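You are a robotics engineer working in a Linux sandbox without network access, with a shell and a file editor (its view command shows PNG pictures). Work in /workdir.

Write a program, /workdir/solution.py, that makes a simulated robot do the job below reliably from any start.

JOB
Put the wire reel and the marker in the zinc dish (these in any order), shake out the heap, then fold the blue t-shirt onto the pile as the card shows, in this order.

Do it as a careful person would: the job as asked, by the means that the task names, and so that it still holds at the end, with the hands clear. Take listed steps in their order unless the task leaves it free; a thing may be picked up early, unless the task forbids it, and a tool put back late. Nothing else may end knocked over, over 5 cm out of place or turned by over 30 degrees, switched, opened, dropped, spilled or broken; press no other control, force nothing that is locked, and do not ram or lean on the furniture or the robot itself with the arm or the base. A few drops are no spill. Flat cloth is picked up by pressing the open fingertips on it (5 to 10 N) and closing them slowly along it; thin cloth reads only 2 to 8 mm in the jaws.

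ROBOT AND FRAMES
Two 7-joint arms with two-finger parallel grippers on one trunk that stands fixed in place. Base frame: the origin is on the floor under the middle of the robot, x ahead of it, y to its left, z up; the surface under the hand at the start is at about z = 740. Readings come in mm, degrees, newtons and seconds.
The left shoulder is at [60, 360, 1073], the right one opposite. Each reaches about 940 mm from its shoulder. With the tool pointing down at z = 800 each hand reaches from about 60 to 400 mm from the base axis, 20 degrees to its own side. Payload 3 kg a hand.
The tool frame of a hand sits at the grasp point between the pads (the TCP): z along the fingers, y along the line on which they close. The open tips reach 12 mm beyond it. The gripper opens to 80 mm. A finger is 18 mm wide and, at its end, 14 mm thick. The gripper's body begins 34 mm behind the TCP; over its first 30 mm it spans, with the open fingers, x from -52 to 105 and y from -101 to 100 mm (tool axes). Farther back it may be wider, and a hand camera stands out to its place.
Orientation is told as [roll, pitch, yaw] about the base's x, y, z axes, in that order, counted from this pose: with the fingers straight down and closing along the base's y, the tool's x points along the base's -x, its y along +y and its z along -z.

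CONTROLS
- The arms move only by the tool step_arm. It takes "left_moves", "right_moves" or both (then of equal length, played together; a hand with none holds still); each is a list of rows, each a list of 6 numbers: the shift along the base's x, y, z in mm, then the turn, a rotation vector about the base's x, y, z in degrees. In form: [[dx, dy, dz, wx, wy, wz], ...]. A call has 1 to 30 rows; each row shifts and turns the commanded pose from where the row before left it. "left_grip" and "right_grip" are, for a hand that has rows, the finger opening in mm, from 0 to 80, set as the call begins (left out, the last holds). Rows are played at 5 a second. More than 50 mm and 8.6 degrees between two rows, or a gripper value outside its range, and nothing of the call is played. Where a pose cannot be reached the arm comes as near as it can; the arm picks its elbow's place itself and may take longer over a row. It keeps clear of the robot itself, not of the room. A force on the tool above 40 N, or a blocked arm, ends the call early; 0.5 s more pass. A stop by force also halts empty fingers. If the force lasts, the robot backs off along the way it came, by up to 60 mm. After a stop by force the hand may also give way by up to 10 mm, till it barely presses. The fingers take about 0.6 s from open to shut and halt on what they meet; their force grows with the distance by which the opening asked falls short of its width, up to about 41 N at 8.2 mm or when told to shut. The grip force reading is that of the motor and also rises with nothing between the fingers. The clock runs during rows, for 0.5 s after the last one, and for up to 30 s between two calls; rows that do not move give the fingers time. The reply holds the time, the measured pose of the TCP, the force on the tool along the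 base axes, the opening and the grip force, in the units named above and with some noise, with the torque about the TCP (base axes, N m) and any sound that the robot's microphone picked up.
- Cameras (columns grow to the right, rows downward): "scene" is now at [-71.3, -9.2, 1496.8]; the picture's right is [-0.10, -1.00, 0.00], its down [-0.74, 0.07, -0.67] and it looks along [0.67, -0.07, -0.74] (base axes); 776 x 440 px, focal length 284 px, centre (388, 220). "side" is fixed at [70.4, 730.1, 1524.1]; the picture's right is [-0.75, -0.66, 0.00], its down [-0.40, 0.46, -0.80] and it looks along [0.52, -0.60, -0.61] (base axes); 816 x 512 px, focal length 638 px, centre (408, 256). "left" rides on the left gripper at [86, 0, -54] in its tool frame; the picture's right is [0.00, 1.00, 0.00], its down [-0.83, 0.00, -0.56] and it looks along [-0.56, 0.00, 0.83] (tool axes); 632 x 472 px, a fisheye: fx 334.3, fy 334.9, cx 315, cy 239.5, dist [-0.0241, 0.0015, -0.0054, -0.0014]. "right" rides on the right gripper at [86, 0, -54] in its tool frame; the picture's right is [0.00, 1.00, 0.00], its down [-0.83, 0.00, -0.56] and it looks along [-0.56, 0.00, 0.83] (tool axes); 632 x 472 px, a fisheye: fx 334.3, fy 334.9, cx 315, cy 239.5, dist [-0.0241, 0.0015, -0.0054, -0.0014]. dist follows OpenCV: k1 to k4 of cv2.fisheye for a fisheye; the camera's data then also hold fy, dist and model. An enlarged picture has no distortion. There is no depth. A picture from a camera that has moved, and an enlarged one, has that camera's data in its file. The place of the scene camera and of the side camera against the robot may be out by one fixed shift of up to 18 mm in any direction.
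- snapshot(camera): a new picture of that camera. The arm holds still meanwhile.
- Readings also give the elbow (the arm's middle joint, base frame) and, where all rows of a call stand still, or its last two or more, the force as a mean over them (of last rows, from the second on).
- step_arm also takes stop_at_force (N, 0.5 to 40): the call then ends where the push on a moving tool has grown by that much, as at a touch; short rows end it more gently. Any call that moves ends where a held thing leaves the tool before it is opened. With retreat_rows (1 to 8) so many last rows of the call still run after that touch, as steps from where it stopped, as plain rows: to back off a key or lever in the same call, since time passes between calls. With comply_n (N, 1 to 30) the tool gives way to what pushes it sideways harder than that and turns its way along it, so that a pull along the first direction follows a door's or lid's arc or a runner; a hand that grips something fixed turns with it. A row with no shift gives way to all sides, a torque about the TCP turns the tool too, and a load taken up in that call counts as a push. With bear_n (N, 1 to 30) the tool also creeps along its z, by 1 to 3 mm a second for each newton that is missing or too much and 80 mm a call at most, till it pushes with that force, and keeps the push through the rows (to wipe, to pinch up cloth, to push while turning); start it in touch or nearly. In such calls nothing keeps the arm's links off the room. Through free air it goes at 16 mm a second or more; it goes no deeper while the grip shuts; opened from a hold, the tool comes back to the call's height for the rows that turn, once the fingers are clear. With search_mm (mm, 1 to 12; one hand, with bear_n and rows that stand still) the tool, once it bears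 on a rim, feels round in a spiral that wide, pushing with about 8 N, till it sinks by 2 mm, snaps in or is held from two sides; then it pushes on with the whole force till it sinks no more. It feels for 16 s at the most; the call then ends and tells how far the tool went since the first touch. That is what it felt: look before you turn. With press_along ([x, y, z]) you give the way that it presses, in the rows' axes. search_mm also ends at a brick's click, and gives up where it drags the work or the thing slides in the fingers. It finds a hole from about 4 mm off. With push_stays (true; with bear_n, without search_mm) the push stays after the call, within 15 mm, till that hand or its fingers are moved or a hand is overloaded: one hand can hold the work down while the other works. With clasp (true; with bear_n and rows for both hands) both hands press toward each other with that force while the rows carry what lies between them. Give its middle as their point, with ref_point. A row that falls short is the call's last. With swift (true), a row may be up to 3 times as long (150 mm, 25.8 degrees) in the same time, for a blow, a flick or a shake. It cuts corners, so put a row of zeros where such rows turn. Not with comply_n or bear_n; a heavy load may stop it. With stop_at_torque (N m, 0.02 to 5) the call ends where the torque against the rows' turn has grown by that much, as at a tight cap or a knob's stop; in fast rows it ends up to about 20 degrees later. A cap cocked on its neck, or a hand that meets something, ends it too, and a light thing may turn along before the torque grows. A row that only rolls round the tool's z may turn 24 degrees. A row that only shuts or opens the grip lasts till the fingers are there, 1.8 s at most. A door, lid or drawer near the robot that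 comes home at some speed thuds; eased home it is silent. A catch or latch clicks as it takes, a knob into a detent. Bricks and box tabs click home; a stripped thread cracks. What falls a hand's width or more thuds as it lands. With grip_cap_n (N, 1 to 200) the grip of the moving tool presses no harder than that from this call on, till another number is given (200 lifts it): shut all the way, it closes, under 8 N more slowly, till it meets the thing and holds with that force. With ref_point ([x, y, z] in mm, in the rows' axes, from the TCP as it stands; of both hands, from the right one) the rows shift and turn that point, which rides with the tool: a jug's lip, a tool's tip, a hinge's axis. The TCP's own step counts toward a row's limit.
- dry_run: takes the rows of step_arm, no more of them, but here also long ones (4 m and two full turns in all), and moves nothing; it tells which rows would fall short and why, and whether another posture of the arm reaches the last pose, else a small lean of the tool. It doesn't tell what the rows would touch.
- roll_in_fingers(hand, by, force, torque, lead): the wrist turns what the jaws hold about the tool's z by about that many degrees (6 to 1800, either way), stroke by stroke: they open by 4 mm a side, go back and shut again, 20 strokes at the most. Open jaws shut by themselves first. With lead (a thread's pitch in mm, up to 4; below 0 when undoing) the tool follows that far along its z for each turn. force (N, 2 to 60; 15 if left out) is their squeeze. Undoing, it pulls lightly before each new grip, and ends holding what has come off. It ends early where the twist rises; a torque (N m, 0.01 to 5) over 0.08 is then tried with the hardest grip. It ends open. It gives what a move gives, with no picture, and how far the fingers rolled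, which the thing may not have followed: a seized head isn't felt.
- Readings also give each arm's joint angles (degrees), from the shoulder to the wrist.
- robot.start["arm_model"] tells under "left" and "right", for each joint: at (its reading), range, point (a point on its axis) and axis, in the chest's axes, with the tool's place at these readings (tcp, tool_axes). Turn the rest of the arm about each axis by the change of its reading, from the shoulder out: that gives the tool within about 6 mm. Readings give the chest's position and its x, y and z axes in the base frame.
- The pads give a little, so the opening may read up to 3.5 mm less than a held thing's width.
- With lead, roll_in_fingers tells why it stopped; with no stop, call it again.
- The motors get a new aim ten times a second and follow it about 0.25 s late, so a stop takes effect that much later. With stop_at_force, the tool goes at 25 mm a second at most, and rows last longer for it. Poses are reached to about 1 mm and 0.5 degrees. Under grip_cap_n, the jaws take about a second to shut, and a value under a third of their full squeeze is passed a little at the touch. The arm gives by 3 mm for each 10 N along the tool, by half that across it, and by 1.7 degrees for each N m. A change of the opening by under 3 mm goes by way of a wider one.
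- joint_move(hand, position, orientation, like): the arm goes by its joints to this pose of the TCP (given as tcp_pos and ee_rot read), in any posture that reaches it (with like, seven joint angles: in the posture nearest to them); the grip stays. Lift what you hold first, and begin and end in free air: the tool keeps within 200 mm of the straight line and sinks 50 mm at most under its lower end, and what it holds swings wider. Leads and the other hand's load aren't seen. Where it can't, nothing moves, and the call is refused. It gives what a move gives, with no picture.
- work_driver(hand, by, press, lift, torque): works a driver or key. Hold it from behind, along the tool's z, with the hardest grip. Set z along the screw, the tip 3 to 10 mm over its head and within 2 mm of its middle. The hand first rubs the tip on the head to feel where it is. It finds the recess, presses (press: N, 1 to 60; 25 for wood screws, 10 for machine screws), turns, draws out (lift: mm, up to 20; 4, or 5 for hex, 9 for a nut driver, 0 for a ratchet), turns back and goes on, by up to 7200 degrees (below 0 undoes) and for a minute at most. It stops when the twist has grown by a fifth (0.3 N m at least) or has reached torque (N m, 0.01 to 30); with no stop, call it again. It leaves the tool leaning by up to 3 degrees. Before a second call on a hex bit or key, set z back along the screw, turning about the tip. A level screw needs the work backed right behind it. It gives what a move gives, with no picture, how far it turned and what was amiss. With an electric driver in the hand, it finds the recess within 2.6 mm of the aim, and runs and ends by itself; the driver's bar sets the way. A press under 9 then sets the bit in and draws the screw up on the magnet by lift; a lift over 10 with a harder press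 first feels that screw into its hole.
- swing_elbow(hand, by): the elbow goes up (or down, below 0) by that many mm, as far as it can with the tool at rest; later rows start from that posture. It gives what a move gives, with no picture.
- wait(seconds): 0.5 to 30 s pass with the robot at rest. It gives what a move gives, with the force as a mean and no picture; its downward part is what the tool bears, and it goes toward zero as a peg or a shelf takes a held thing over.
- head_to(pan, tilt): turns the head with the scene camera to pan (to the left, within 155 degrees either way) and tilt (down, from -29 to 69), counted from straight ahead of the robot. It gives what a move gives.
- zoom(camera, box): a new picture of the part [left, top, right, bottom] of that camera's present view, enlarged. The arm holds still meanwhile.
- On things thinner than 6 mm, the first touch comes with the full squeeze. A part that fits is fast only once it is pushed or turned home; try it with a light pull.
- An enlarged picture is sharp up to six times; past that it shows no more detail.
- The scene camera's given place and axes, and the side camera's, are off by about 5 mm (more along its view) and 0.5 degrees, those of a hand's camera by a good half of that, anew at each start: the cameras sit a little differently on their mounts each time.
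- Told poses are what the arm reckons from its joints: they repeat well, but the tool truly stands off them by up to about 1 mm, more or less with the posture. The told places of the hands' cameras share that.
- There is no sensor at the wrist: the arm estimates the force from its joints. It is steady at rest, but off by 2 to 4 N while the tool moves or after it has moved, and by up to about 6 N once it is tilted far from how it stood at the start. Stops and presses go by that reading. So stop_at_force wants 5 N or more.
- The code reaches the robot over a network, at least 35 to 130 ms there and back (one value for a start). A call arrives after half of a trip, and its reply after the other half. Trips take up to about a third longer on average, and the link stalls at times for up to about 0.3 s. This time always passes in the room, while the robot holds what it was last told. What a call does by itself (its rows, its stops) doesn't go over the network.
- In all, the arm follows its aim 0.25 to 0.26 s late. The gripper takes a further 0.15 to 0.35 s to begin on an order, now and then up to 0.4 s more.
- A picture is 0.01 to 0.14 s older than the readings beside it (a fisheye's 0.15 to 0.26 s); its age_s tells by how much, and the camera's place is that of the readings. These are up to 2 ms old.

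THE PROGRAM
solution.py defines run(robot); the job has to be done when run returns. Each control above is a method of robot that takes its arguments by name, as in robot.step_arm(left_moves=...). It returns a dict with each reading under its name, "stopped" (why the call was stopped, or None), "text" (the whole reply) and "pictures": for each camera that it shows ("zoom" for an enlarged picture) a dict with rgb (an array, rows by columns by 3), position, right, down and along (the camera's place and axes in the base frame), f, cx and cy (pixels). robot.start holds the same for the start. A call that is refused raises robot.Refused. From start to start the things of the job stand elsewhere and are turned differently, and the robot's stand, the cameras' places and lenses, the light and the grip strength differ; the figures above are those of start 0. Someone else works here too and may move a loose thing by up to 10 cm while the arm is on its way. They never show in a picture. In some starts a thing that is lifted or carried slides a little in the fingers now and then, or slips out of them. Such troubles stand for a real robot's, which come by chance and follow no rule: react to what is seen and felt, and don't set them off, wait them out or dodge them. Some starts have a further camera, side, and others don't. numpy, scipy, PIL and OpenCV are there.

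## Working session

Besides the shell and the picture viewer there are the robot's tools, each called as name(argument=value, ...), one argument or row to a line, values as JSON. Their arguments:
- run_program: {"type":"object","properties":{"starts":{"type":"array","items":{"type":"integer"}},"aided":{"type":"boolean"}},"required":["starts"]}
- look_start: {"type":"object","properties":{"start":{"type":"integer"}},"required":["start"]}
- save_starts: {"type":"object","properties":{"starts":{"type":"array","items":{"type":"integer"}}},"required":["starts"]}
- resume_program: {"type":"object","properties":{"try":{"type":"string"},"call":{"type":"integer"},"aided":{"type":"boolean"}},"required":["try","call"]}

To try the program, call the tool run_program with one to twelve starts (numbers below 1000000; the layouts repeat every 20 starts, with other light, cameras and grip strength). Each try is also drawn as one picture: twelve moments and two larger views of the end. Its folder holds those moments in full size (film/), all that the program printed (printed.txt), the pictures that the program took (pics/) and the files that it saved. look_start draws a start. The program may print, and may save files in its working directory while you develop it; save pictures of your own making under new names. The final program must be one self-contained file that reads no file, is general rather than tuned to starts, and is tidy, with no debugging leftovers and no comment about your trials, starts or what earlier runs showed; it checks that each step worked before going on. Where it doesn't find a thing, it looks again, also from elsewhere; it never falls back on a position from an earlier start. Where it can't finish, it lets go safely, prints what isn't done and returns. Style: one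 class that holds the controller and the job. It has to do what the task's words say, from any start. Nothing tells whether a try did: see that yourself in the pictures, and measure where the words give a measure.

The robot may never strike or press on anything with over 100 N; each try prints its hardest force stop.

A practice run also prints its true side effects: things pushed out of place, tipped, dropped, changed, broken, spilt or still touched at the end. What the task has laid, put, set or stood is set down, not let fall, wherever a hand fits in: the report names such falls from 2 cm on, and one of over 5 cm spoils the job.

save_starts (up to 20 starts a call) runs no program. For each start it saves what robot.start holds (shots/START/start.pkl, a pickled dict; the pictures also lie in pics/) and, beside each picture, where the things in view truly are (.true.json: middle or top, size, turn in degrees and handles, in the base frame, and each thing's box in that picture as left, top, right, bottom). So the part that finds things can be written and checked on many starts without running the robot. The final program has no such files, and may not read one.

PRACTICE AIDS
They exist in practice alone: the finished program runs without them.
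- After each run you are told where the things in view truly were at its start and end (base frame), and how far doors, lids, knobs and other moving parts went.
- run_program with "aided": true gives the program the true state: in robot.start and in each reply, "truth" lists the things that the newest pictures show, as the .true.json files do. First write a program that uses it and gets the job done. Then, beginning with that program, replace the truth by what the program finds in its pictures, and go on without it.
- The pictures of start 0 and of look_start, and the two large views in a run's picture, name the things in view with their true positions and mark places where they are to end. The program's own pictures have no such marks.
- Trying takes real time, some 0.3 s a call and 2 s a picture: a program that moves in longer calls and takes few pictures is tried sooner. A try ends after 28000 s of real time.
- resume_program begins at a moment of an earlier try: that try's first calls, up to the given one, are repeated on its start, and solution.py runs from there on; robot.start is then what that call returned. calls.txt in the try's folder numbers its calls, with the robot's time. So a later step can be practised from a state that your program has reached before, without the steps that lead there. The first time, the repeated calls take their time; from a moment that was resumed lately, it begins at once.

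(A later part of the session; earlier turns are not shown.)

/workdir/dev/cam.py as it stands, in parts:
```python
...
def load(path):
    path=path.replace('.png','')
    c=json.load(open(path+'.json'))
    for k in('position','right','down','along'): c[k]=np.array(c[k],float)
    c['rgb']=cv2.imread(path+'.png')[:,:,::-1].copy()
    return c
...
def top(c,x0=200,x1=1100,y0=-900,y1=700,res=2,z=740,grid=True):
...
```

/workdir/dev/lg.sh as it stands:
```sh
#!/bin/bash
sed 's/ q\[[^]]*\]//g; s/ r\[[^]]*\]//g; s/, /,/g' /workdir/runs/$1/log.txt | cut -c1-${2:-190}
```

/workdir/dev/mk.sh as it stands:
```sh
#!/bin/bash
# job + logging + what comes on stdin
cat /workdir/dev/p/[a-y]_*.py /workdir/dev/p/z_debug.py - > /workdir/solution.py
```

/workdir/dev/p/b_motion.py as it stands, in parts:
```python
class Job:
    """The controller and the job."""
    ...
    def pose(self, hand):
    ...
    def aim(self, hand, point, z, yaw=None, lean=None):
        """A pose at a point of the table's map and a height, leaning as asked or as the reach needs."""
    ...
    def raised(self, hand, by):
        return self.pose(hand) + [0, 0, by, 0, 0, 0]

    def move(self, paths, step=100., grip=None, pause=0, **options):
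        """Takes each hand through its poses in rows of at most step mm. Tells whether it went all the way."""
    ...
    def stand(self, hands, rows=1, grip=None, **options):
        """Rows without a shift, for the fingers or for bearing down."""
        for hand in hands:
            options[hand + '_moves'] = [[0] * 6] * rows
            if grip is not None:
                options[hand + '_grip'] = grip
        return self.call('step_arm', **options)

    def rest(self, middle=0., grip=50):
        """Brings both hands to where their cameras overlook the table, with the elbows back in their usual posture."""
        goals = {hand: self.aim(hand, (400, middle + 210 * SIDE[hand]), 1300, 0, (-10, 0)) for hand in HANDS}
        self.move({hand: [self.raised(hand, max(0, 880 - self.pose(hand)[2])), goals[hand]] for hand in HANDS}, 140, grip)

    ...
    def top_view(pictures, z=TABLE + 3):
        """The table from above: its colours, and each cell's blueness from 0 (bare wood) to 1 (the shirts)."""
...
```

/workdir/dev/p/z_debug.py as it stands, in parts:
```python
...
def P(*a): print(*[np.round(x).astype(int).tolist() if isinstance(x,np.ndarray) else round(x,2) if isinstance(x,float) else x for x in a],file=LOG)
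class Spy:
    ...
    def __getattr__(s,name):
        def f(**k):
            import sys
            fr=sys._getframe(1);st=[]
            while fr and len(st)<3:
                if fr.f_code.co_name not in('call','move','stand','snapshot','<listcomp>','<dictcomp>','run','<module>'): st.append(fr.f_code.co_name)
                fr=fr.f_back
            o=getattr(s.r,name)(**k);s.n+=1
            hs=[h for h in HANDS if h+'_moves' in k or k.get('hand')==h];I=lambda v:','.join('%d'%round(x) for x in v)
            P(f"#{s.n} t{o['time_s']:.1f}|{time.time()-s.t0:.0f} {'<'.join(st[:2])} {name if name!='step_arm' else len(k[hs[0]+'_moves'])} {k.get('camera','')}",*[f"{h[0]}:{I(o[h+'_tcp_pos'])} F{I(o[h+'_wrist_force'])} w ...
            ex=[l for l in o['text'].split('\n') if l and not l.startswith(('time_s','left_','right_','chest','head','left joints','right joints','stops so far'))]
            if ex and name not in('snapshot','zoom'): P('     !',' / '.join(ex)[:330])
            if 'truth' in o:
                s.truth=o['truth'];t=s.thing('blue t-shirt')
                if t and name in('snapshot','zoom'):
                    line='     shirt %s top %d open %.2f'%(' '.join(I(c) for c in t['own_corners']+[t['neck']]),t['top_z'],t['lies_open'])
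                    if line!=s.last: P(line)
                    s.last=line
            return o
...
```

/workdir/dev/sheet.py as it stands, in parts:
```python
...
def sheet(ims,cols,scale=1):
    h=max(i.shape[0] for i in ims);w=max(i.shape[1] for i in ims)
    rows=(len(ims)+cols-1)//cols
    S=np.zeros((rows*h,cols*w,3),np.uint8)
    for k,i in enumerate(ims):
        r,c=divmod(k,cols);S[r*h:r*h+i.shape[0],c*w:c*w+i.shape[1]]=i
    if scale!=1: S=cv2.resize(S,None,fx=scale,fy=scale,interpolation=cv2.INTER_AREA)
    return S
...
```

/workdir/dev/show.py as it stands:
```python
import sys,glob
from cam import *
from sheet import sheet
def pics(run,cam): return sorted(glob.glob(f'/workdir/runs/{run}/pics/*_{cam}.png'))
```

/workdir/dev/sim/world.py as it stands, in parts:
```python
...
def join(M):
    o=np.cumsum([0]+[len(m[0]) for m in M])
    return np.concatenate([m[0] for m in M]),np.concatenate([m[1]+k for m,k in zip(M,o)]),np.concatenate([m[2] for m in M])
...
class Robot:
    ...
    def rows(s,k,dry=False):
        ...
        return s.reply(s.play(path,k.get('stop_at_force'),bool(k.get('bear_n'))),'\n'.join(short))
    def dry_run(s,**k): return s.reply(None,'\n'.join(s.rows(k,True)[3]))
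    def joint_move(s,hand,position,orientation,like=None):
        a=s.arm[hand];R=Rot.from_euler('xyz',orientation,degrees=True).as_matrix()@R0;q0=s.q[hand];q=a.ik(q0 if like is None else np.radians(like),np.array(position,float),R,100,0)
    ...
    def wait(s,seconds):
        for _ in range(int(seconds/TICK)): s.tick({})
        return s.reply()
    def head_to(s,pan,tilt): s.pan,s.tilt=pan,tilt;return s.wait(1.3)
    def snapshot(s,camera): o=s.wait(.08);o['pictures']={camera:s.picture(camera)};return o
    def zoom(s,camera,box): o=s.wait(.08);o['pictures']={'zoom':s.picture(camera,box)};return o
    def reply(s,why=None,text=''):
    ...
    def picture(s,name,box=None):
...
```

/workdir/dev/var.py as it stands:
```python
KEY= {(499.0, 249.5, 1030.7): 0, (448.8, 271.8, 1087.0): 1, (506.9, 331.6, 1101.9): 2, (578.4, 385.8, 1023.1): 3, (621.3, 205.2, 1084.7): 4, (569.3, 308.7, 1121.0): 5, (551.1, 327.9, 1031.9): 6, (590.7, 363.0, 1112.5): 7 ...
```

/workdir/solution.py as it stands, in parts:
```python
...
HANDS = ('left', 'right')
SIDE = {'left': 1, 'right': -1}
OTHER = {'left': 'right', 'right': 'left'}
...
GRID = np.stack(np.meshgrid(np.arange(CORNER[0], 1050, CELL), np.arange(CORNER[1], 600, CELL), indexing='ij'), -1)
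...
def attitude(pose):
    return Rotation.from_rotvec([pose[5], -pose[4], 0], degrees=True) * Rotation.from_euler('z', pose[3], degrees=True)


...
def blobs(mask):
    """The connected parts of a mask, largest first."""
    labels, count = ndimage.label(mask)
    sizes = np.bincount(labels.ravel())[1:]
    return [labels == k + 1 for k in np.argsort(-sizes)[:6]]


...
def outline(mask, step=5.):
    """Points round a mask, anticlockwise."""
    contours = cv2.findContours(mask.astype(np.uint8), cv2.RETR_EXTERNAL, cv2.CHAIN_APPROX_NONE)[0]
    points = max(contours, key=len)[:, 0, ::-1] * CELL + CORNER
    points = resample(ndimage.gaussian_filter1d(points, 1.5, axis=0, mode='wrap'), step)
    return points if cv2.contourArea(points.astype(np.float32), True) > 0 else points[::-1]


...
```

```bash
cd /workdir; sed -i "s/t{o\['time_s'\]:.1f}/t{o.get('time_s',0):.1f}/" dev/p/z_debug.py solution.py
python3 - <<'E'
f='/workdir/dev/sim/world.py';s=open(f).read()
s=s.replace("def snapshot(s,camera): o=s.wait(.08);o['pictures']={camera:s.picture(camera)};return o","def bare(s): return {k:v for k,v in s.wait(.08).items() if k in('stopped','text','truth')}\n    def snapshot(s,camera): o=s.bare();o['pictures']={camera:s.picture(camera)};return o")
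s=s.replace("def zoom(s,camera,box): o=s.wait(.08);","def zoom(s,camera,box): o=s.bare();")
s=s.replace("def dry_run(s,**k): return s.reply(None,'\\n'.join(s.rows(k,True)[3]))","def dry_run(s,**k): return dict(stopped=None,pictures={},text='\\n'.join(s.rows(k,True)[3]))")
open(f,'w').write(s)
E
grep -n "def bare\|def dry_run\|def zoom" dev/sim/world.py; grep -n "time_s" solution.py
```

```text
215:    def dry_run(s,**k): return dict(stopped=None,pictures={},text='\n'.join(s.rows(k,True)[3]))
226:    def bare(s): return {k:v for k,v in s.wait(.08).items() if k in('stopped','text','truth')}
228:    def zoom(s,camera,box): o=s.bare();o['pictures']={'zoom':s.picture(camera,box)};return o
345:            P(f"#{s.n} t{o.get('time_s',0):.1f}|{time.time()-s.t0:.0f} {'<'.join(st[:2])} {name if name!='step_arm' else len(k[hs[0]+'_moves'])} {k.get('camera','')}",*[f"{h[0]}:{I(o[h+'_tcp_pos'])} F{I(o[h+'_wrist_force'])} w{o[h+'_gripper_width']} r[{I(o[h+'_ee_rot'])}] q[{I(o[h+'_joint angles'])}]" for h in hs])
346:            ex=[l for l in o['text'].split('\n') if l and not l.startswith(('time_s','left_','right_','chest','head','left joints','right joints','stops so far'))]
```

run_program(
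  starts=[1],
  aided=true,
)

```text
start 1: the program crashed; ended at 4 s after 6 calls; force stops 0; side effects: none; picture: runs/011_start1/film.png
truly, at the start (base frame, mm): wire reel middle [412.0, 139.0, 754.0], turned 101.0 degrees; odds dish top [763.0, -525.0, 744.0], turned -90.0 degrees; marker middle [460.0, -288.0, 749.0], turned 57.0 degrees; blue t-shirt middle [496.0, -53.0, 784.0], its own corners (two of the hem, then the upper outer ends) [[503.0, -147.0, 743.0], [477.0, -43.0, 742.0], [621.0, -134.0, 752.0], [436.0, -122.0, 741.0]], the middle of its top edge [527.0, 56.0, 744.0], 12% lying open; red towel middle [677.0, 470.0, 760.0], its own corners [[639.0, 465.0, 741.0], [599.0, 400.0, 762.0], [626.0, 426.0, 772.0], [707.0, 592.0, 741.0]], 25% lying open
truly, at the end (base frame, mm): wire reel middle [412.0, 139.0, 754.0], turned 101.0 degrees; odds dish top [763.0, -525.0, 744.0], turned -90.0 degrees; marker middle [460.0, -288.0, 749.0], turned 57.0 degrees; blue t-shirt middle [496.0, -53.0, 784.0], its own corners (two of the hem, then the upper outer ends) [[503.0, -147.0, 743.0], [477.0, -43.0, 742.0], [621.0, -134.0, 752.0], [436.0, -122.0, 741.0]], the middle of its top edge [527.0, 56.0, 744.0], 12% lying open
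Traceback (most recent call last):
  File "solution.py", line 365, in run
    c=pile()
  File "solution.py", line 364, in pile
    j.snapshot('right');t=r.thing('folded blue t-shirt');P('   pile',t['centre'],t['yaw']);return np.array(t['centre'])
                                                                     ~^^^^^^^^^^
TypeError: 'NoneType' object is not subscriptable
```

```bash
cd /workdir; dev/lg.sh 011_start1; ls runs/011_start1/pics; python3 - <<'E'
import cv2,glob,numpy as np
fs=sorted(glob.glob('runs/011_start1/pics/*.png'))
print(fs)
ims=[cv2.imread(f) for f in fs if 'left' in f or 'right' in f][-3:]
cv2.imwrite('dev/out/a.png',np.hstack([cv2.resize(i,(474,354)) for i in ims]))
E
```

```text
#1 t2.4|1 rest<_run_code 3  l:400,210,1300 F0,-2,3 w49.9 r:401,-209,1300 F-1,0,0 w49.9
#2 t0.0|3 _run_code<_run_module_as_main snapshot left
     shirt 503,-147,743 477,-43,742 621,-134,752 436,-122,741 527,56,744 top 884 open 0.12
#3 t0.0|4 _run_code<_run_module_as_main snapshot right
#4 t3.8|5 _run_code<_run_module_as_main head_to 
#5 t0.0|6 _run_code<_run_module_as_main snapshot scene
#6 t0.0|7 pile<_run_code snapshot right
000_left.json
000_left.png
000_right.json
000_right.png
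000_scene.json
000_scene.png
000_side.json
000_side.png
002_left.json
002_left.png
003_right.json
003_right.png
005_scene.json
005_scene.png
006_right.json
006_right.png
['runs/011_start1/pics/000_left.png', 'runs/011_start1/pics/000_right.png', 'runs/011_start1/pics/000_scene.png', 'runs/011_start1/pics/000_side.png', 'runs/011_start1/pics/002_left.png', 'runs/011_start1/pics/003_right.png', 'runs/011_start1/pics/005_scene.png', 'runs/011_start1/pics/006_right.png']
```

View /workdir/dev/out/a.png

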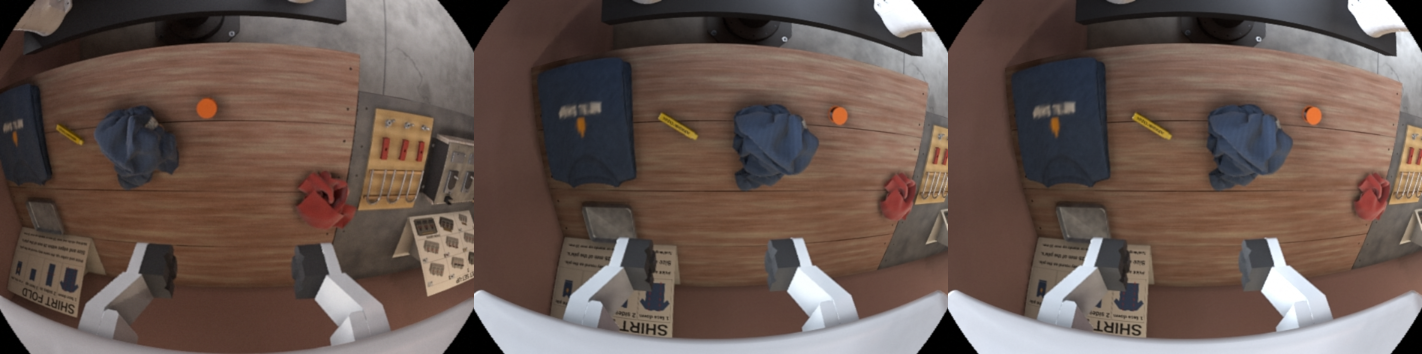

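```bash
cd /workdir; python3 - <<'E'
import json,glob
for s in range(20):
    for f in sorted(glob.glob(f'shots/{s}/pics/*.true.json')):
        T=json.load(open(f))['things']
        p=[t for t in T if 'folded' in t['name']]
        if p: print(s,f.split('/')[-1],[(t['centre'],t.get('yaw')) for t in p])
E
cat runs/011_start1/pics/003_right.json; cat dev/cam.py; ls runs; cat dev/v3.py
```

```text
{"position": [324.9, -208.7, 1368.0], "right": [-0.0008, 1.0, -0.003], "down": [0.9125, 0.0019, 0.4089], "along": [0.4089, -0.0024, -0.9125], "f": 334.3, "cx": 315.0, "cy": 239.5, "fy": 334.9, "dist": [-0.0241, 0.0015, -0.0054, -0.0014], "model": "fisheye", "age_s": 0.188}import json,cv2,numpy as np
def load(path):
    path=path.replace('.png','')
    c=json.load(open(path+'.json'))
    for k in('position','right','down','along'): c[k]=np.array(c[k],float)
    c['rgb']=cv2.imread(path+'.png')[:,:,::-1].copy()
    return c
def project(c,P):
    d=np.asarray(P,float)-c['position']
    x,y,z=d@c['right'],d@c['down'],d@c['along']
    if c.get('model')=='fisheye':
        r=np.hypot(x,y)+1e-9;t=np.arctan2(r,z);k=c['dist'];t2=t*t
        td=t*(1+t2*(k[0]+t2*(k[1]+t2*(k[2]+t2*k[3]))))
        td=np.where(t>1.3,9,td)
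        return np.stack([c['cx']+c['f']*td*x/r,c['cy']+c['fy']*td*y/r],-1)
    z=np.maximum(z,1e-3)
    return np.stack([c['cx']+c['f']*x/z,c['cy']+c['f']*y/z],-1)
def rays(c,uv):
    uv=np.asarray(uv,float)
    a=(uv[...,0]-c['cx'])/c['f'];b=(uv[...,1]-c['cy'])/c.get('fy',c['f'])
    if c.get('model')=='fisheye':
        td=np.hypot(a,b)+1e-9;t=td.copy();k=c['dist']
        for _ in range(8):
            t2=t*t;t=td/(1+t2*(k[0]+t2*(k[1]+t2*(k[2]+t2*k[3]))))
        s=np.sin(t)/td;v=np.stack([a*s,b*s,np.cos(t)],-1)
    else:
        v=np.stack([a,b,np.ones_like(a)],-1);v/=np.linalg.norm(v,axis=-1,keepdims=True)
    return v@np.stack([c['right'],c['down'],c['along']])
def onplane(c,uv,z=740):
    r=rays(c,uv);return c['position']+r*((z-c['position'][2])/r[...,2])[...,None]
def top(c,x0=200,x1=1100,y0=-900,y1=700,res=2,z=740,grid=True):
    xs=np.arange(x1,x0,-res);ys=np.arange(y1,y0,-res)
    X,Y=np.meshgrid(xs,ys,indexing='ij')
    uv=project(c,np.stack([X,Y,np.full(X.shape,z)],-1)).astype(np.float32)
    im=cv2.remap(c['rgb'],uv[...,0],uv[...,1],cv2.INTER_LINEAR)[:,:,::-1].copy()
    if grid:
        for x in range(int(np.ceil(x0/100))*100,int(x1),100):
            r=int((x1-x)/res);cv2.putText(im,str(x),(2,r+4),0,.4,(0,255,0),1)
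            for y in range(int(np.ceil(y0/100))*100,int(y1),100):
                q=int((y1-y)/res);cv2.drawMarker(im,(q,r),(0,255,0),0,5,1)
        for y in range(int(np.ceil(y0/100))*100,int(y1),100):
            cv2.putText(im,str(y),(int((y1-y)/res)-14,12),0,.4,(0,255,0),1)
    return im
002_start3
003_start3
004_start0
004_start1
004_start2
004_start4
005_start1
006_start1
006_start2
007_start1
007_start10
007_start11
007_start12
007_start13
007_start14
007_start15
007_start2
007_start3
007_start5
007_start6
007_start7
008_start1
008_start10
008_start11
008_start12
008_start13
008_start14
008_start2
008_start3
008_start4
008_start5
008_start6
008_start7
009_start1
009_start2
009_start7
010_start0
010_start1
010_start10
010_start11
010_start2
010_start3
010_start4
010_start5
010_start6
010_start7
010_start8
010_start9
011_start1
from show import *
exec(open('p/a_head.py').read())
ims=[]
for r in [1,2,3,5,6,7,10,11,12,14]:
    ps=pics(f'007_start{r}','scene');k=int(ps[2][-13:-10]);hp=[p for p in pics(f'007_start{r}','right') if int(p[-13:-10])>k][0]
    for f,top in((ps[2],[480,0,1660]),(hp,[480,0,1660]),(pics(f'007_start{r}','left')[1],[480,0,1450])):
        c=load(f);P,m,seen=side_view(c,np.array(top,float));im=(255*(sample(c,P)[0][:,:,::-1]/255.)**.65).astype(np.uint8).copy()
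        cv2.drawContours(im,cv2.findContours(m.astype(np.uint8),0,1)[0],-1,(0,255,0),1)
        for p,w in spikes(P,m,seen):
            i,j=np.unravel_index(np.linalg.norm(P-p,axis=2).argmin(),m.shape);cv2.circle(im,(int(j),int(i)),4,(0,0,255),1);cv2.putText(im,'%d'%w,(int(j)+5,int(i)),0,.4,(0,255,255),1)
        ims.append(im[:300])
cv2.imwrite('out/a.png',sheet(ims,12,1.1))
```

```bash
cd /workdir/dev; cat show.py sheet.py; cat > v4.py <<'E'
from show import *
exec(open('p/a_head.py').read());exec(open('p/b_motion.py').read())
L=load('../runs/011_start1/pics/002_left');R=load('../runs/011_start1/pics/003_right')
col,b=Job.top_view([L,R])
d=lambda im:np.ascontiguousarray(im[::-1,::-1])
a=d(col.clip(0,255).astype(np.uint8)[:,:,::-1]);bb=cv2.applyColorMap(d((b*170+30).clip(0,255).astype(np.uint8)),cv2.COLORMAP_JET)
cv2.imwrite('out/a.png',cv2.resize(np.vstack([a,bb]),None,fx=1.5,fy=1.5))
E
python3 v4.py
```

```text
import sys,glob
from cam import *
from sheet import sheet
def pics(run,cam): return sorted(glob.glob(f'/workdir/runs/{run}/pics/*_{cam}.png'))
import pickle,cv2,numpy as np,sys
def sheet(ims,cols,scale=1):
    h=max(i.shape[0] for i in ims);w=max(i.shape[1] for i in ims)
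    rows=(len(ims)+cols-1)//cols
    S=np.zeros((rows*h,cols*w,3),np.uint8)
    for k,i in enumerate(ims):
        r,c=divmod(k,cols);S[r*h:r*h+i.shape[0],c*w:c*w+i.shape[1]]=i
    if scale!=1: S=cv2.resize(S,None,fx=scale,fy=scale,interpolation=cv2.INTER_AREA)
    return S
if __name__=='__main__':
    for a in (0,10):
        ims=[]
        for s in range(a,a+10):
            d=pickle.load(open(f'shots/{s}/start.pkl','rb'))
            im=d['pictures']['scene']['rgb'][:,:,::-1].copy()
            cv2.putText(im,str(s),(10,30),0,1,(0,255,0),2)
            ims.append(im)
        cv2.imwrite(f'dev/out/scenes{a}.png',sheet(ims,2))
```

View /workdir/dev/out/a.png

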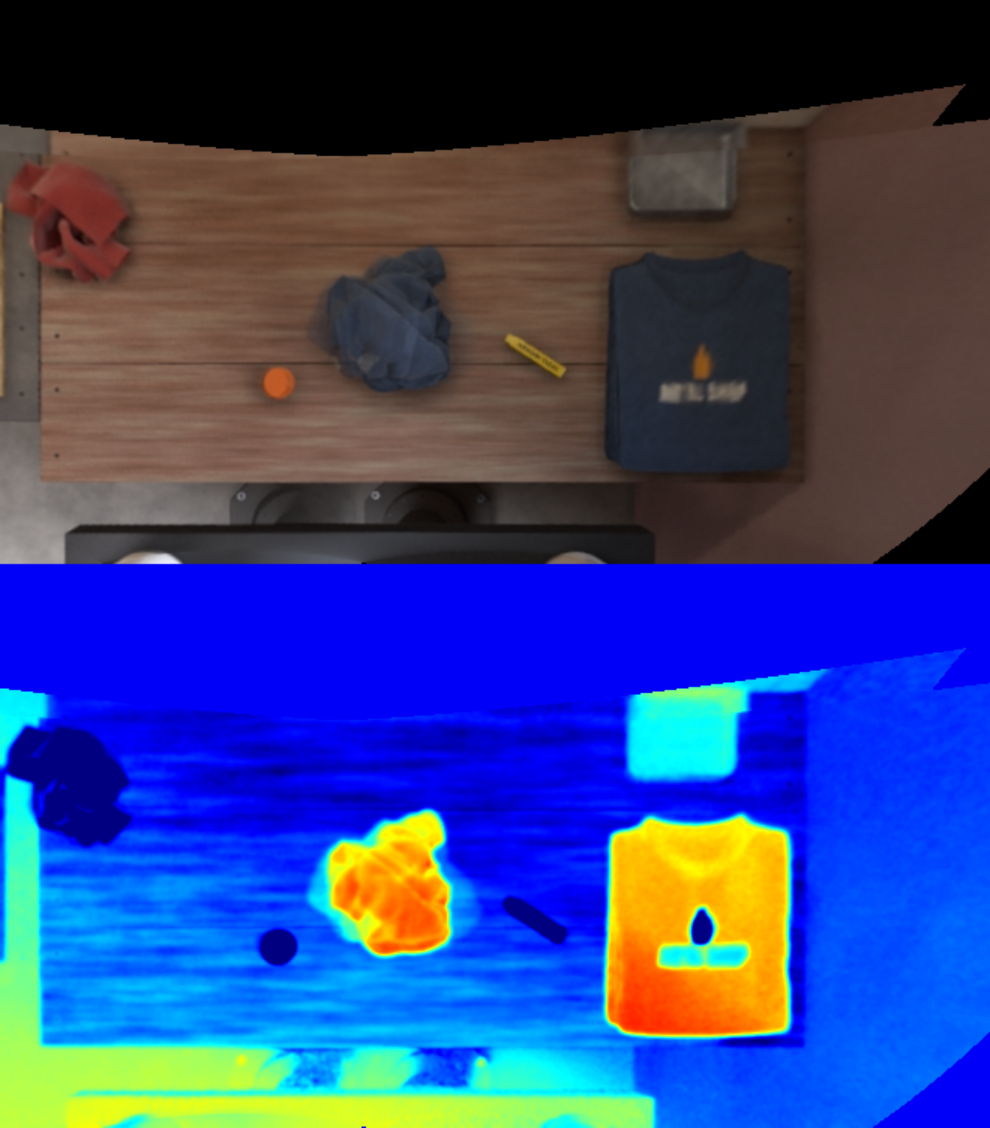

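```bash
cd /workdir; grep -rh "folded blue\|pile" runs/00[2-9]*/printed.txt runs/00[2-9]*/log.txt 2>/dev/null | cut -c1-330 | head -20; ls runs/009_start1 runs/009_start1/pics; grep -l "folded" runs/*/*.* 2>/dev/null | head
```

```text
0 60 6 1 bear 788.5 6.3 False moved 20 788.3 [-1.2, -2.3, 7.1] False pile [0.0, 5.0] [-89.0, -92.0]
0 60 12 1 bear 787.9 11.7 False moved 13 789.0 [-1.1, 0.7, 4.6] True pile [1.0, 6.0] [-89.0, -92.0]
0 60 6 2 stay 788.8 6.3 False moved 32 788.4 [-0.4, -4.7, 5.5] False pile [1.0, 6.0] [-89.0, -92.0]
0 60 6 8 stay 788.6 6.0 False moved 14 789.8 [-0.2, 2.0, 2.3] True pile [1.0, 2.0] [-89.0, -92.0]
0 60 14 4 stay 787.4 14.7 False moved 1 788.6 [-0.7, 2.2, 3.9] True pile [0.0, 1.0] [-89.0, -92.0]
-20 60 6 2 bear 791.4 4.8 False moved 30 790.4 [0.4, -3.1, 11.7] False pile [0.0, 15.0] [-88.0, -91.0]
-20 60 10 6 bear 790.4 11.1 False moved 25 789.6 [0.3, -7.6, 19.6] False pile [1.0, 19.0] [-88.0, -91.0]
-20 60 8 4 stay 790.7 2.4 False moved 30 790.6 [-0.3, -5.2, 11.2] False pile [0.0, 17.0] [-88.0, -91.0]
20 60 6 2 bear 790.7 5.3 False moved 32 791.5 [-0.4, -2.5, 3.0] False pile [2.0, 11.0] [-88.0, -90.0]
20 60 10 6 stay 790.1 10.3 False moved 4 791.2 [-0.7, 2.3, 4.0] True pile [0.0, 1.0] [-88.0, -90.0]
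0 0 6 1 bear 788.9 6.3 False moved 19 788.5 [-1.8, -2.6, 7.1] False pile [3.0, 8.0] [-90.0, -93.0]
0 0 6 4 stay 788.9 5.9 False moved 30 789.5 [-1.3, 0.3, 0.4] True pile [1.0, 7.0] [-91.0, -93.0]
0 30 20 2 stay 791.8 1.0 True moved 32 791.7 [-0.1, 0.0, -0.8] False pile [0.0, 0.0] [-91.0, -93.0]
0 30 3 2 bear 789.9 2.5 False moved 32 790.2 [0.2, 0.0, 1.7] False pile [1.0, 4.0] [-91.0, -93.0]
0 30 3 8 stay 789.7 4.0 False moved 12 790.4 [-1.0, 0.4, 1.6] True pile [0.0, 1.0] [-91.0, -93.0]
variant pile
[{'name': 'folded blue t-shirt', 'centre': [472.0, -576.0, 769.0], 'size': [286.0, 372.0, 20.0], 'yaw': -89.0, 'tilt': 0, 'foot_top_z': [760.0, 779.0]}, {'name': 'folded blue t-shirt', 'centre': [490.0, -571.0, 749.0], 'size': [286.0, 372.0, 20.0], 'yaw': -91.0, 'tilt': 0, 'foot_top_z': [736.0, 762.0]}]
[{'name': 'folded blue t-shirt', 'centre': [473.0, -576.0, 769.0], 'size': [286.0, 372.0, 20.0], 'yaw': -89.0, 'tilt': 0, 'foot_top_z': [760.0, 779.0]}, {'name': 'folded blue t-shirt', 'centre': [490.0, -571.0, 749.0], 'size': [286.0, 372.0, 20.0], 'yaw': -91.0, 'tilt': 0, 'foot_top_z': [736.0, 762.0]}]
[{'name': 'folded blue t-shirt', 'centre': [473.0, -608.0, 769.0], 'size': [286.0, 372.0, 20.0], 'yaw': -90.0, 'tilt': 0, 'foot_top_z': [760.0, 779.0]}, {'name': 'folded blue t-shirt', 'centre': [490.0, -605.0, 749.0], 'size': [286.0, 372.0, 20.0], 'yaw': -91.0, 'tilt': 0, 'foot_top_z': [736.0, 762.0]}]
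runs/009_start1:
calls.txt
film
film.png
log.txt
pics
printed.txt
solution.py

runs/009_start1/pics:
000_left.json
000_left.png
000_right.json
000_right.png
000_scene.json
000_scene.png
000_side.json
000_side.png
003_right.json
003_right.png
010_right.json
010_right.png
017_right.json
017_right.png
024_right.json
024_right.png
031_right.json
031_right.png
038_right.json
038_right.png
runs/007_start1/solution.py
runs/007_start10/solution.py
runs/007_start11/solution.py
runs/007_start12/solution.py
runs/007_start13/solution.py
runs/007_start14/solution.py
runs/007_start15/log.txt
runs/007_start15/solution.py
runs/007_start2/solution.py
runs/007_start3/solution.py
```

```bash
cd /workdir; head -c 1500 runs/009_start1/log.txt; cd dev; cat > v5.py <<'E'
from show import *
ims=[]
for r in (1,2,7):
    c=load(pics(f'009_start{r}','right')[1]);print(c['position'],c['along'])
    ims.append(top(c,200,900,-800,-350,1.3,779))
cv2.imwrite('out/a.png',sheet(ims,3))
E
python3 v5.py; grep -o "folded blue[^]]*\][^]]*\][^,]*,[^,]*" ../runs/009_start*/log.txt ../runs/009_start*/printed.txt| head
```

```text
[1.3 +1.3|1] a(3) l:[420,400,1150] r[0,0,0] F[-1,0,1] w80.0 g0 q[-1,-36,-4,141,-2,75,-4] r:[419,-450,1151] r[0,0,0] F[0,0,0] w80.0 g0 q[3,-36,-14,140,-8,75,-6]
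[2.7 +1.4|2] head -25 50
[6.3 +3.6|6] over(15) r:[459,-552,797] r[0,0,-90] F[-1,1,0] w60.2 g0 q[-15,17,-9,147,10,16,57]
[10.9 +4.6|14] bear(20) r:[459,-552,788] r[0,0,-90] F[-2,0,6] w59.8 g0 q[-16,19,-8,147,10,15,57]
[15.5 +4.6|24] drag(20) r:[459,-532,788] r[0,0,-90] F[-1,-2,7] w59.8 g0 q[-13,18,-8,148,10,14,59]
[18.4 +2.9|28] up(12) r:[400,-522,1049] r[0,0,0] F[0,0,-2] w60.2 g0 q[-10,-30,-14,151,-8,59,-19]
[22.2 +3.8|33] over(15) r:[460,-548,796] r[0,0,-90] F[1,0,0] w60.2 g0 q[-20,17,-4,148,3,16,63]
[26.8 +4.6|42] bear(20) r:[460,-547,788] r[0,0,-90] F[-2,1,12] w60.2 g0 q[-20,19,-4,147,4,14,62]
[30.9 +4.1|50] drag(20) r:[460,-535,789] r[0,0,-90] F[-1,1,5] w59.8 g0 q[-19,18,-4,148,4,14,64]
      ['stops so far: 1, the hardest at 40 N', 'stopped in row 18 (right hand): the force on the tool passed its limit at 40 N (the readings are from after the stop); the commanded pose is now the measured one']
[33.9 +3.0|54] up(12) r:[401,-517,1050] r[0,0,0] F[0,-2,-1] w60.2 g0 q[-16,-30,-9,151,-5,58,-21]
      ['stops so far: 1, the hardest at 40 N']
[37.5 +3.6|60] over(15) r:[460,-541,797] r[0,0,-90] F[-1,-1,2] w60.2 g0 q[-25,17,1,148,-1,16,67]
      ['stops so far: 1, the hardest at 40 N']
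[42.1 +4.6|67] bear(20) r:[460,-541,789] r[0,0,-90] F[-2,-1,6] w59.8 g0 q[-25,18,1,148,-1,14,67]
      ['stops so far: 1, the hardest at 40 [ 332.2 -450.3 1203.9] [ 5.616e-01 -5.000e-04 -8.274e-01]
[ 332.4 -450.2 1203.4] [ 5.629e-01  7.000e-04 -8.266e-01]
[ 335.2 -449.8 1203.9] [ 5.627e-01  8.000e-04 -8.267e-01]
```

View /workdir/dev/out/a.png

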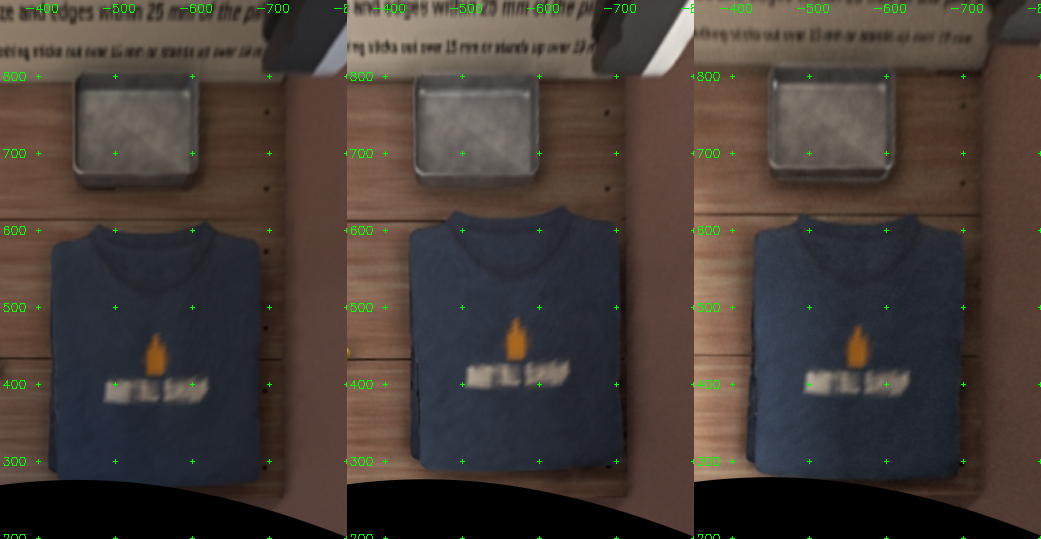

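```bash
cd /workdir; ls runs/00[2-6]*/pics/*zoom*.png pics 2>/dev/null | head -30; ls dev/out
```

```text
runs/002_start3/pics/003_zoom.png
runs/002_start3/pics/006_zoom.png
runs/004_start0/pics/002_zoom.png
runs/004_start1/pics/002_zoom.png
runs/004_start2/pics/002_zoom.png
runs/004_start4/pics/002_zoom.png

pics:
a.png
a1.png
a13.png
a2.png
a20.png
a3.png
a4.png
scenes0.png
scenes10.png
```

View /workdir/runs/002_start3/pics/003_zoom.png

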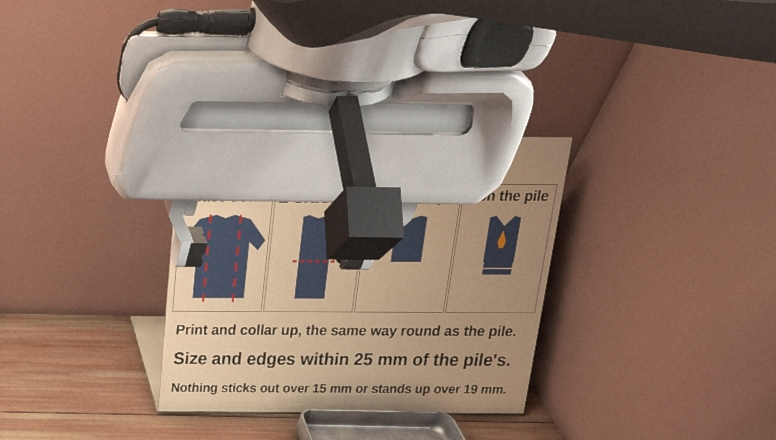

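```bash
cd /workdir; ls runs/002_start3/pics runs/003_start3/pics | head -80; grep -h "folded\|fold" start0/pics/*.json shots/3/pics/*.json | head -5 | cut -c1-600
```

```text
runs/002_start3/pics:
000_left.json
000_left.png
000_right.json
000_right.png
000_scene.json
000_scene.png
000_side.json
000_side.png
002_scene.json
002_scene.png
003_zoom.json
003_zoom.png
005_right.json
005_right.png
006_zoom.json
006_zoom.png
009_right.json
009_right.png
011_right.json
011_right.png

runs/003_start3/pics:
000_left.json
000_left.png
000_right.json
000_right.png
000_scene.json
000_scene.png
000_side.json
000_side.png
018_right.json
018_right.png
023_scene.json
023_scene.png
024_side.json
024_side.png
026_scene.json
026_scene.png
027_side.json
027_side.png
```

View /workdir/runs/002_start3/pics/006_zoom.png

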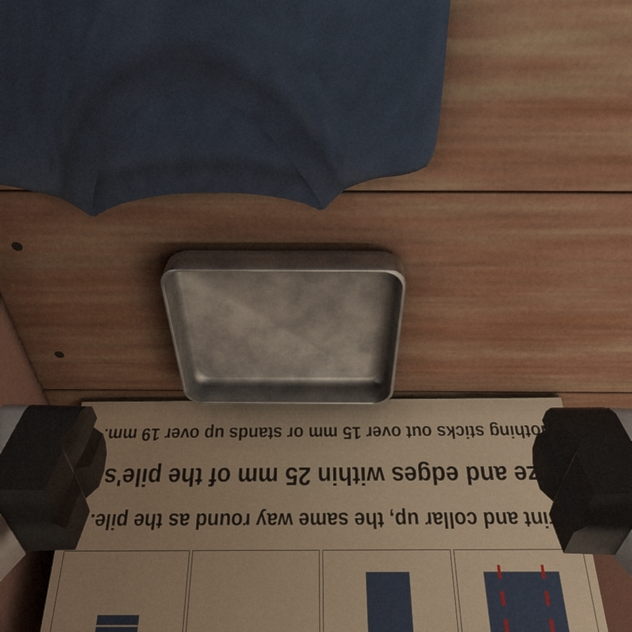

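View /workdir/runs/002_start3/pics/011_right.png

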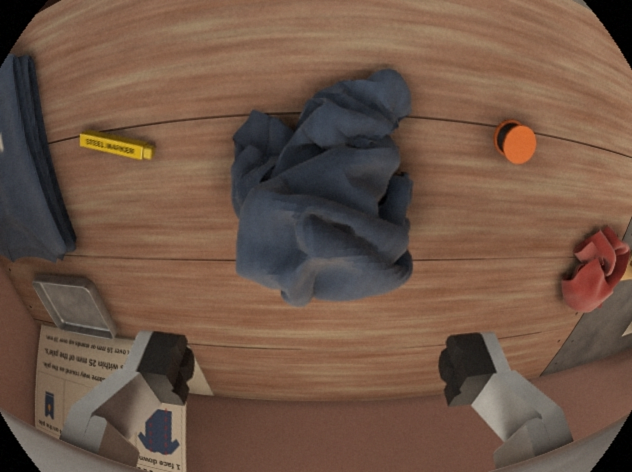

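```bash
cd /workdir/dev; python3 - <<'E'
f='p/b_motion.py';s=open(f).read()
s=s.replace("(400, middle + 210 * SIDE[hand]), 1300, 0, (-10, 0))","(330, middle + 210 * SIDE[hand]), 1400, 0, 0)")
open(f,'w').write(s)
f='p/z_debug.py';s=open(f).read()
s=s.replace("'run','<module>')","'run','<module>','_run_code','_run_module_as_main')")
open(f,'w').write(s)
E
cat > expB.py <<'E'
def run(robot):
    r=Spy(robot);j=Job(r);st=KEY[tuple(robot.start['left_tcp_pos'])];h='right'
    j.rest();j.snapshot('left')
    def pile():
        col,b=j.top_view([j.snapshot(h)],775)
        m=ndimage.binary_fill_holes(blobs(ndimage.binary_opening((b>.7)&(GRID[...,0]>250)&(GRID[...,1]<-200),iterations=3))[0])
        c,sz,a=cv2.minAreaRect(outline(m).astype(np.float32));P('   pile',np.array(c),np.array(sz),a,[(t['centre'],t['yaw']) for t in r.truth if 'folded' in t['name']]);return np.array(c)
    c=pile()
    for dx,dy in((-170,0),(170,0),(0,137)):
        j.move({h:[j.aim(h,c+[dx+50,dy],1130,0,(-30,0))]},140,60);j.snapshot(h)
    if st==1:
        def dry(tag,poses):
            k={}
            for h,q in poses.items():
                a=j.pose(h);m=j.aim(h,q,950,q[3]);W=np.r_[np.linspace(a,m,6),np.linspace(m,q,4)[1:]]
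                k[h+'_moves']=[[*(b-a)[:3],*(attitude(b)*attitude(a).inv()).as_rotvec(degrees=True)] for a,b in zip(W,W[1:])];k[h+'_moves']=np.array(k[h+'_moves']).tolist()
            P(tag,*poses.values());P(r.r.dry_run(**k)['text'][:500])
        j.rest()
        dry('hem',{h:j.aim(h,(865,80*SIDE[h]),756,-90*SIDE[h]) for h in HANDS})
        dry('hem start',{h:j.aim(h,(930,200*SIDE[h]),1350,-90*SIDE[h]) for h in HANDS})
        dry('near',{h:j.aim(h,(250,200*SIDE[h]),760,-90*SIDE[h]) for h in HANDS})
        dry('near hem',{h:j.aim(h,(250,80*SIDE[h]),780,-90*SIDE[h]) for h in HANDS})
        for far in HANDS:
            s=SIDE[far];near=OTHER[far]
            j.move({far:[j.aim(far,(700,300*s),1050,0),j.aim(far,(860,235*s),800,0,24)],near:[j.aim(near,(330,0),1100,40*s),j.aim(near,(330,100*s),1000,60*s,25)]})
            j.move({near:[j.aim(near,(390,345*s),900,60*s,26),j.aim(near,(390,345*s),830,60*s,26)]});j.snapshot('scene');j.rest()
    over=lambda c:j.aim(h,c+[20,0],1250,0,(-20,0))
    j.move({h:[over(c)]});c=pile()
    bear,lean,step,dy={0:(15,15,10,-40),1:(10,25,10,-40),2:(15,25,10,-40),3:(20,15,10,-40),4:(15,20,20,-40),5:(10,20,20,-40),6:(20,25,20,0),7:(15,20,20,0),8:(12,35,15,0),9:(8,35,15,0),10:(25,10,15,-40),11:(15,20,40,-40)}[st]
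    P(bear,lean,step,dy);yaw=-90 if lean<30 else 90
    p=j.aim(h,c[:2]+[0,dy],802,yaw,(0,-lean));j.move({h:[j.aim(h,p+[0,40,0,0,0,0],950,yaw,(0,-lean)),p]},grip=78);j.stand([h],5,bear_n=bear)
    j.move({h:[j.pose(h)+[0,160,0,0,0,0]]},step,bear_n=bear)
    j.move({h:[j.raised(h,120),over(c+[0,100])]});c=pile()
    y=c[1]+140+40;p=j.aim(h,(c[0],y),768,90,(0,-40));j.move({h:[j.aim(h,p,950,90,(0,-40)),p]})
    j.move({h:[p-[0,90,0,0,0,0]]},15);j.move({h:[p,j.raised(h,150),over(c)]});pile()
E
cat expB.py var.py | ./mk.sh; python3 -c "import ast;ast.parse(open('/workdir/solution.py').read())"; cd sim; cat > s1.py <<'E'
from ex import *
import runpy
g=runpy.run_path('/workdir/solution.py');r=Robot(1,True,c=24);r.start['left_tcp_pos']=[448.8, 271.8, 1087.0];g['run'](r);print(r.notes)
E
OMP_NUM_THREADS=1 timeout 250 python3 s1.py; grep -v "^#" log.txt | cut -c1-200
```

```text
['HIT right 35 [ 448. -424.  795.]']
     shirt 386,-89,743 480,-121,742 466,-84,742 477,-87,751 550,-112,787 top 882 open 0.00
   pile [446, -563] [359, 292] 2.12 [([457.09160648899814, -572.144351789397, 769.0], np.float64(-88.0902237603516))]
hem [865, 80, 756, -90, 25, -9] [865, -80, 756, 90, 25, 9]

hem start [930, 200, 1350, -90, 73, -13] [930, -200, 1350, 90, 73, 13]

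near [250, 200, 760, -90, -17, 14] [250, -200, 760, 90, -17, -14]

near hem [250, 80, 780, -90, 0, 0] [250, -80, 780, 90, 0, 0]

   pile [447, -568] [364, 283] 2.03 [([457.09160648899814, -572.144351789397, 769.0], np.float64(-88.0902237603516))]
10 25 10 -40
   pile [448, -569] [364, 284] 1.92 [([457.09160648899814, -572.144351789397, 769.0], np.float64(-88.0902237603516))]
     ! stopped (right hand): touch
   pile [447, -568] [364, 284] 2.04 [([457.09160648899814, -572.144351789397, 769.0], np.float64(-88.0902237603516))]
```

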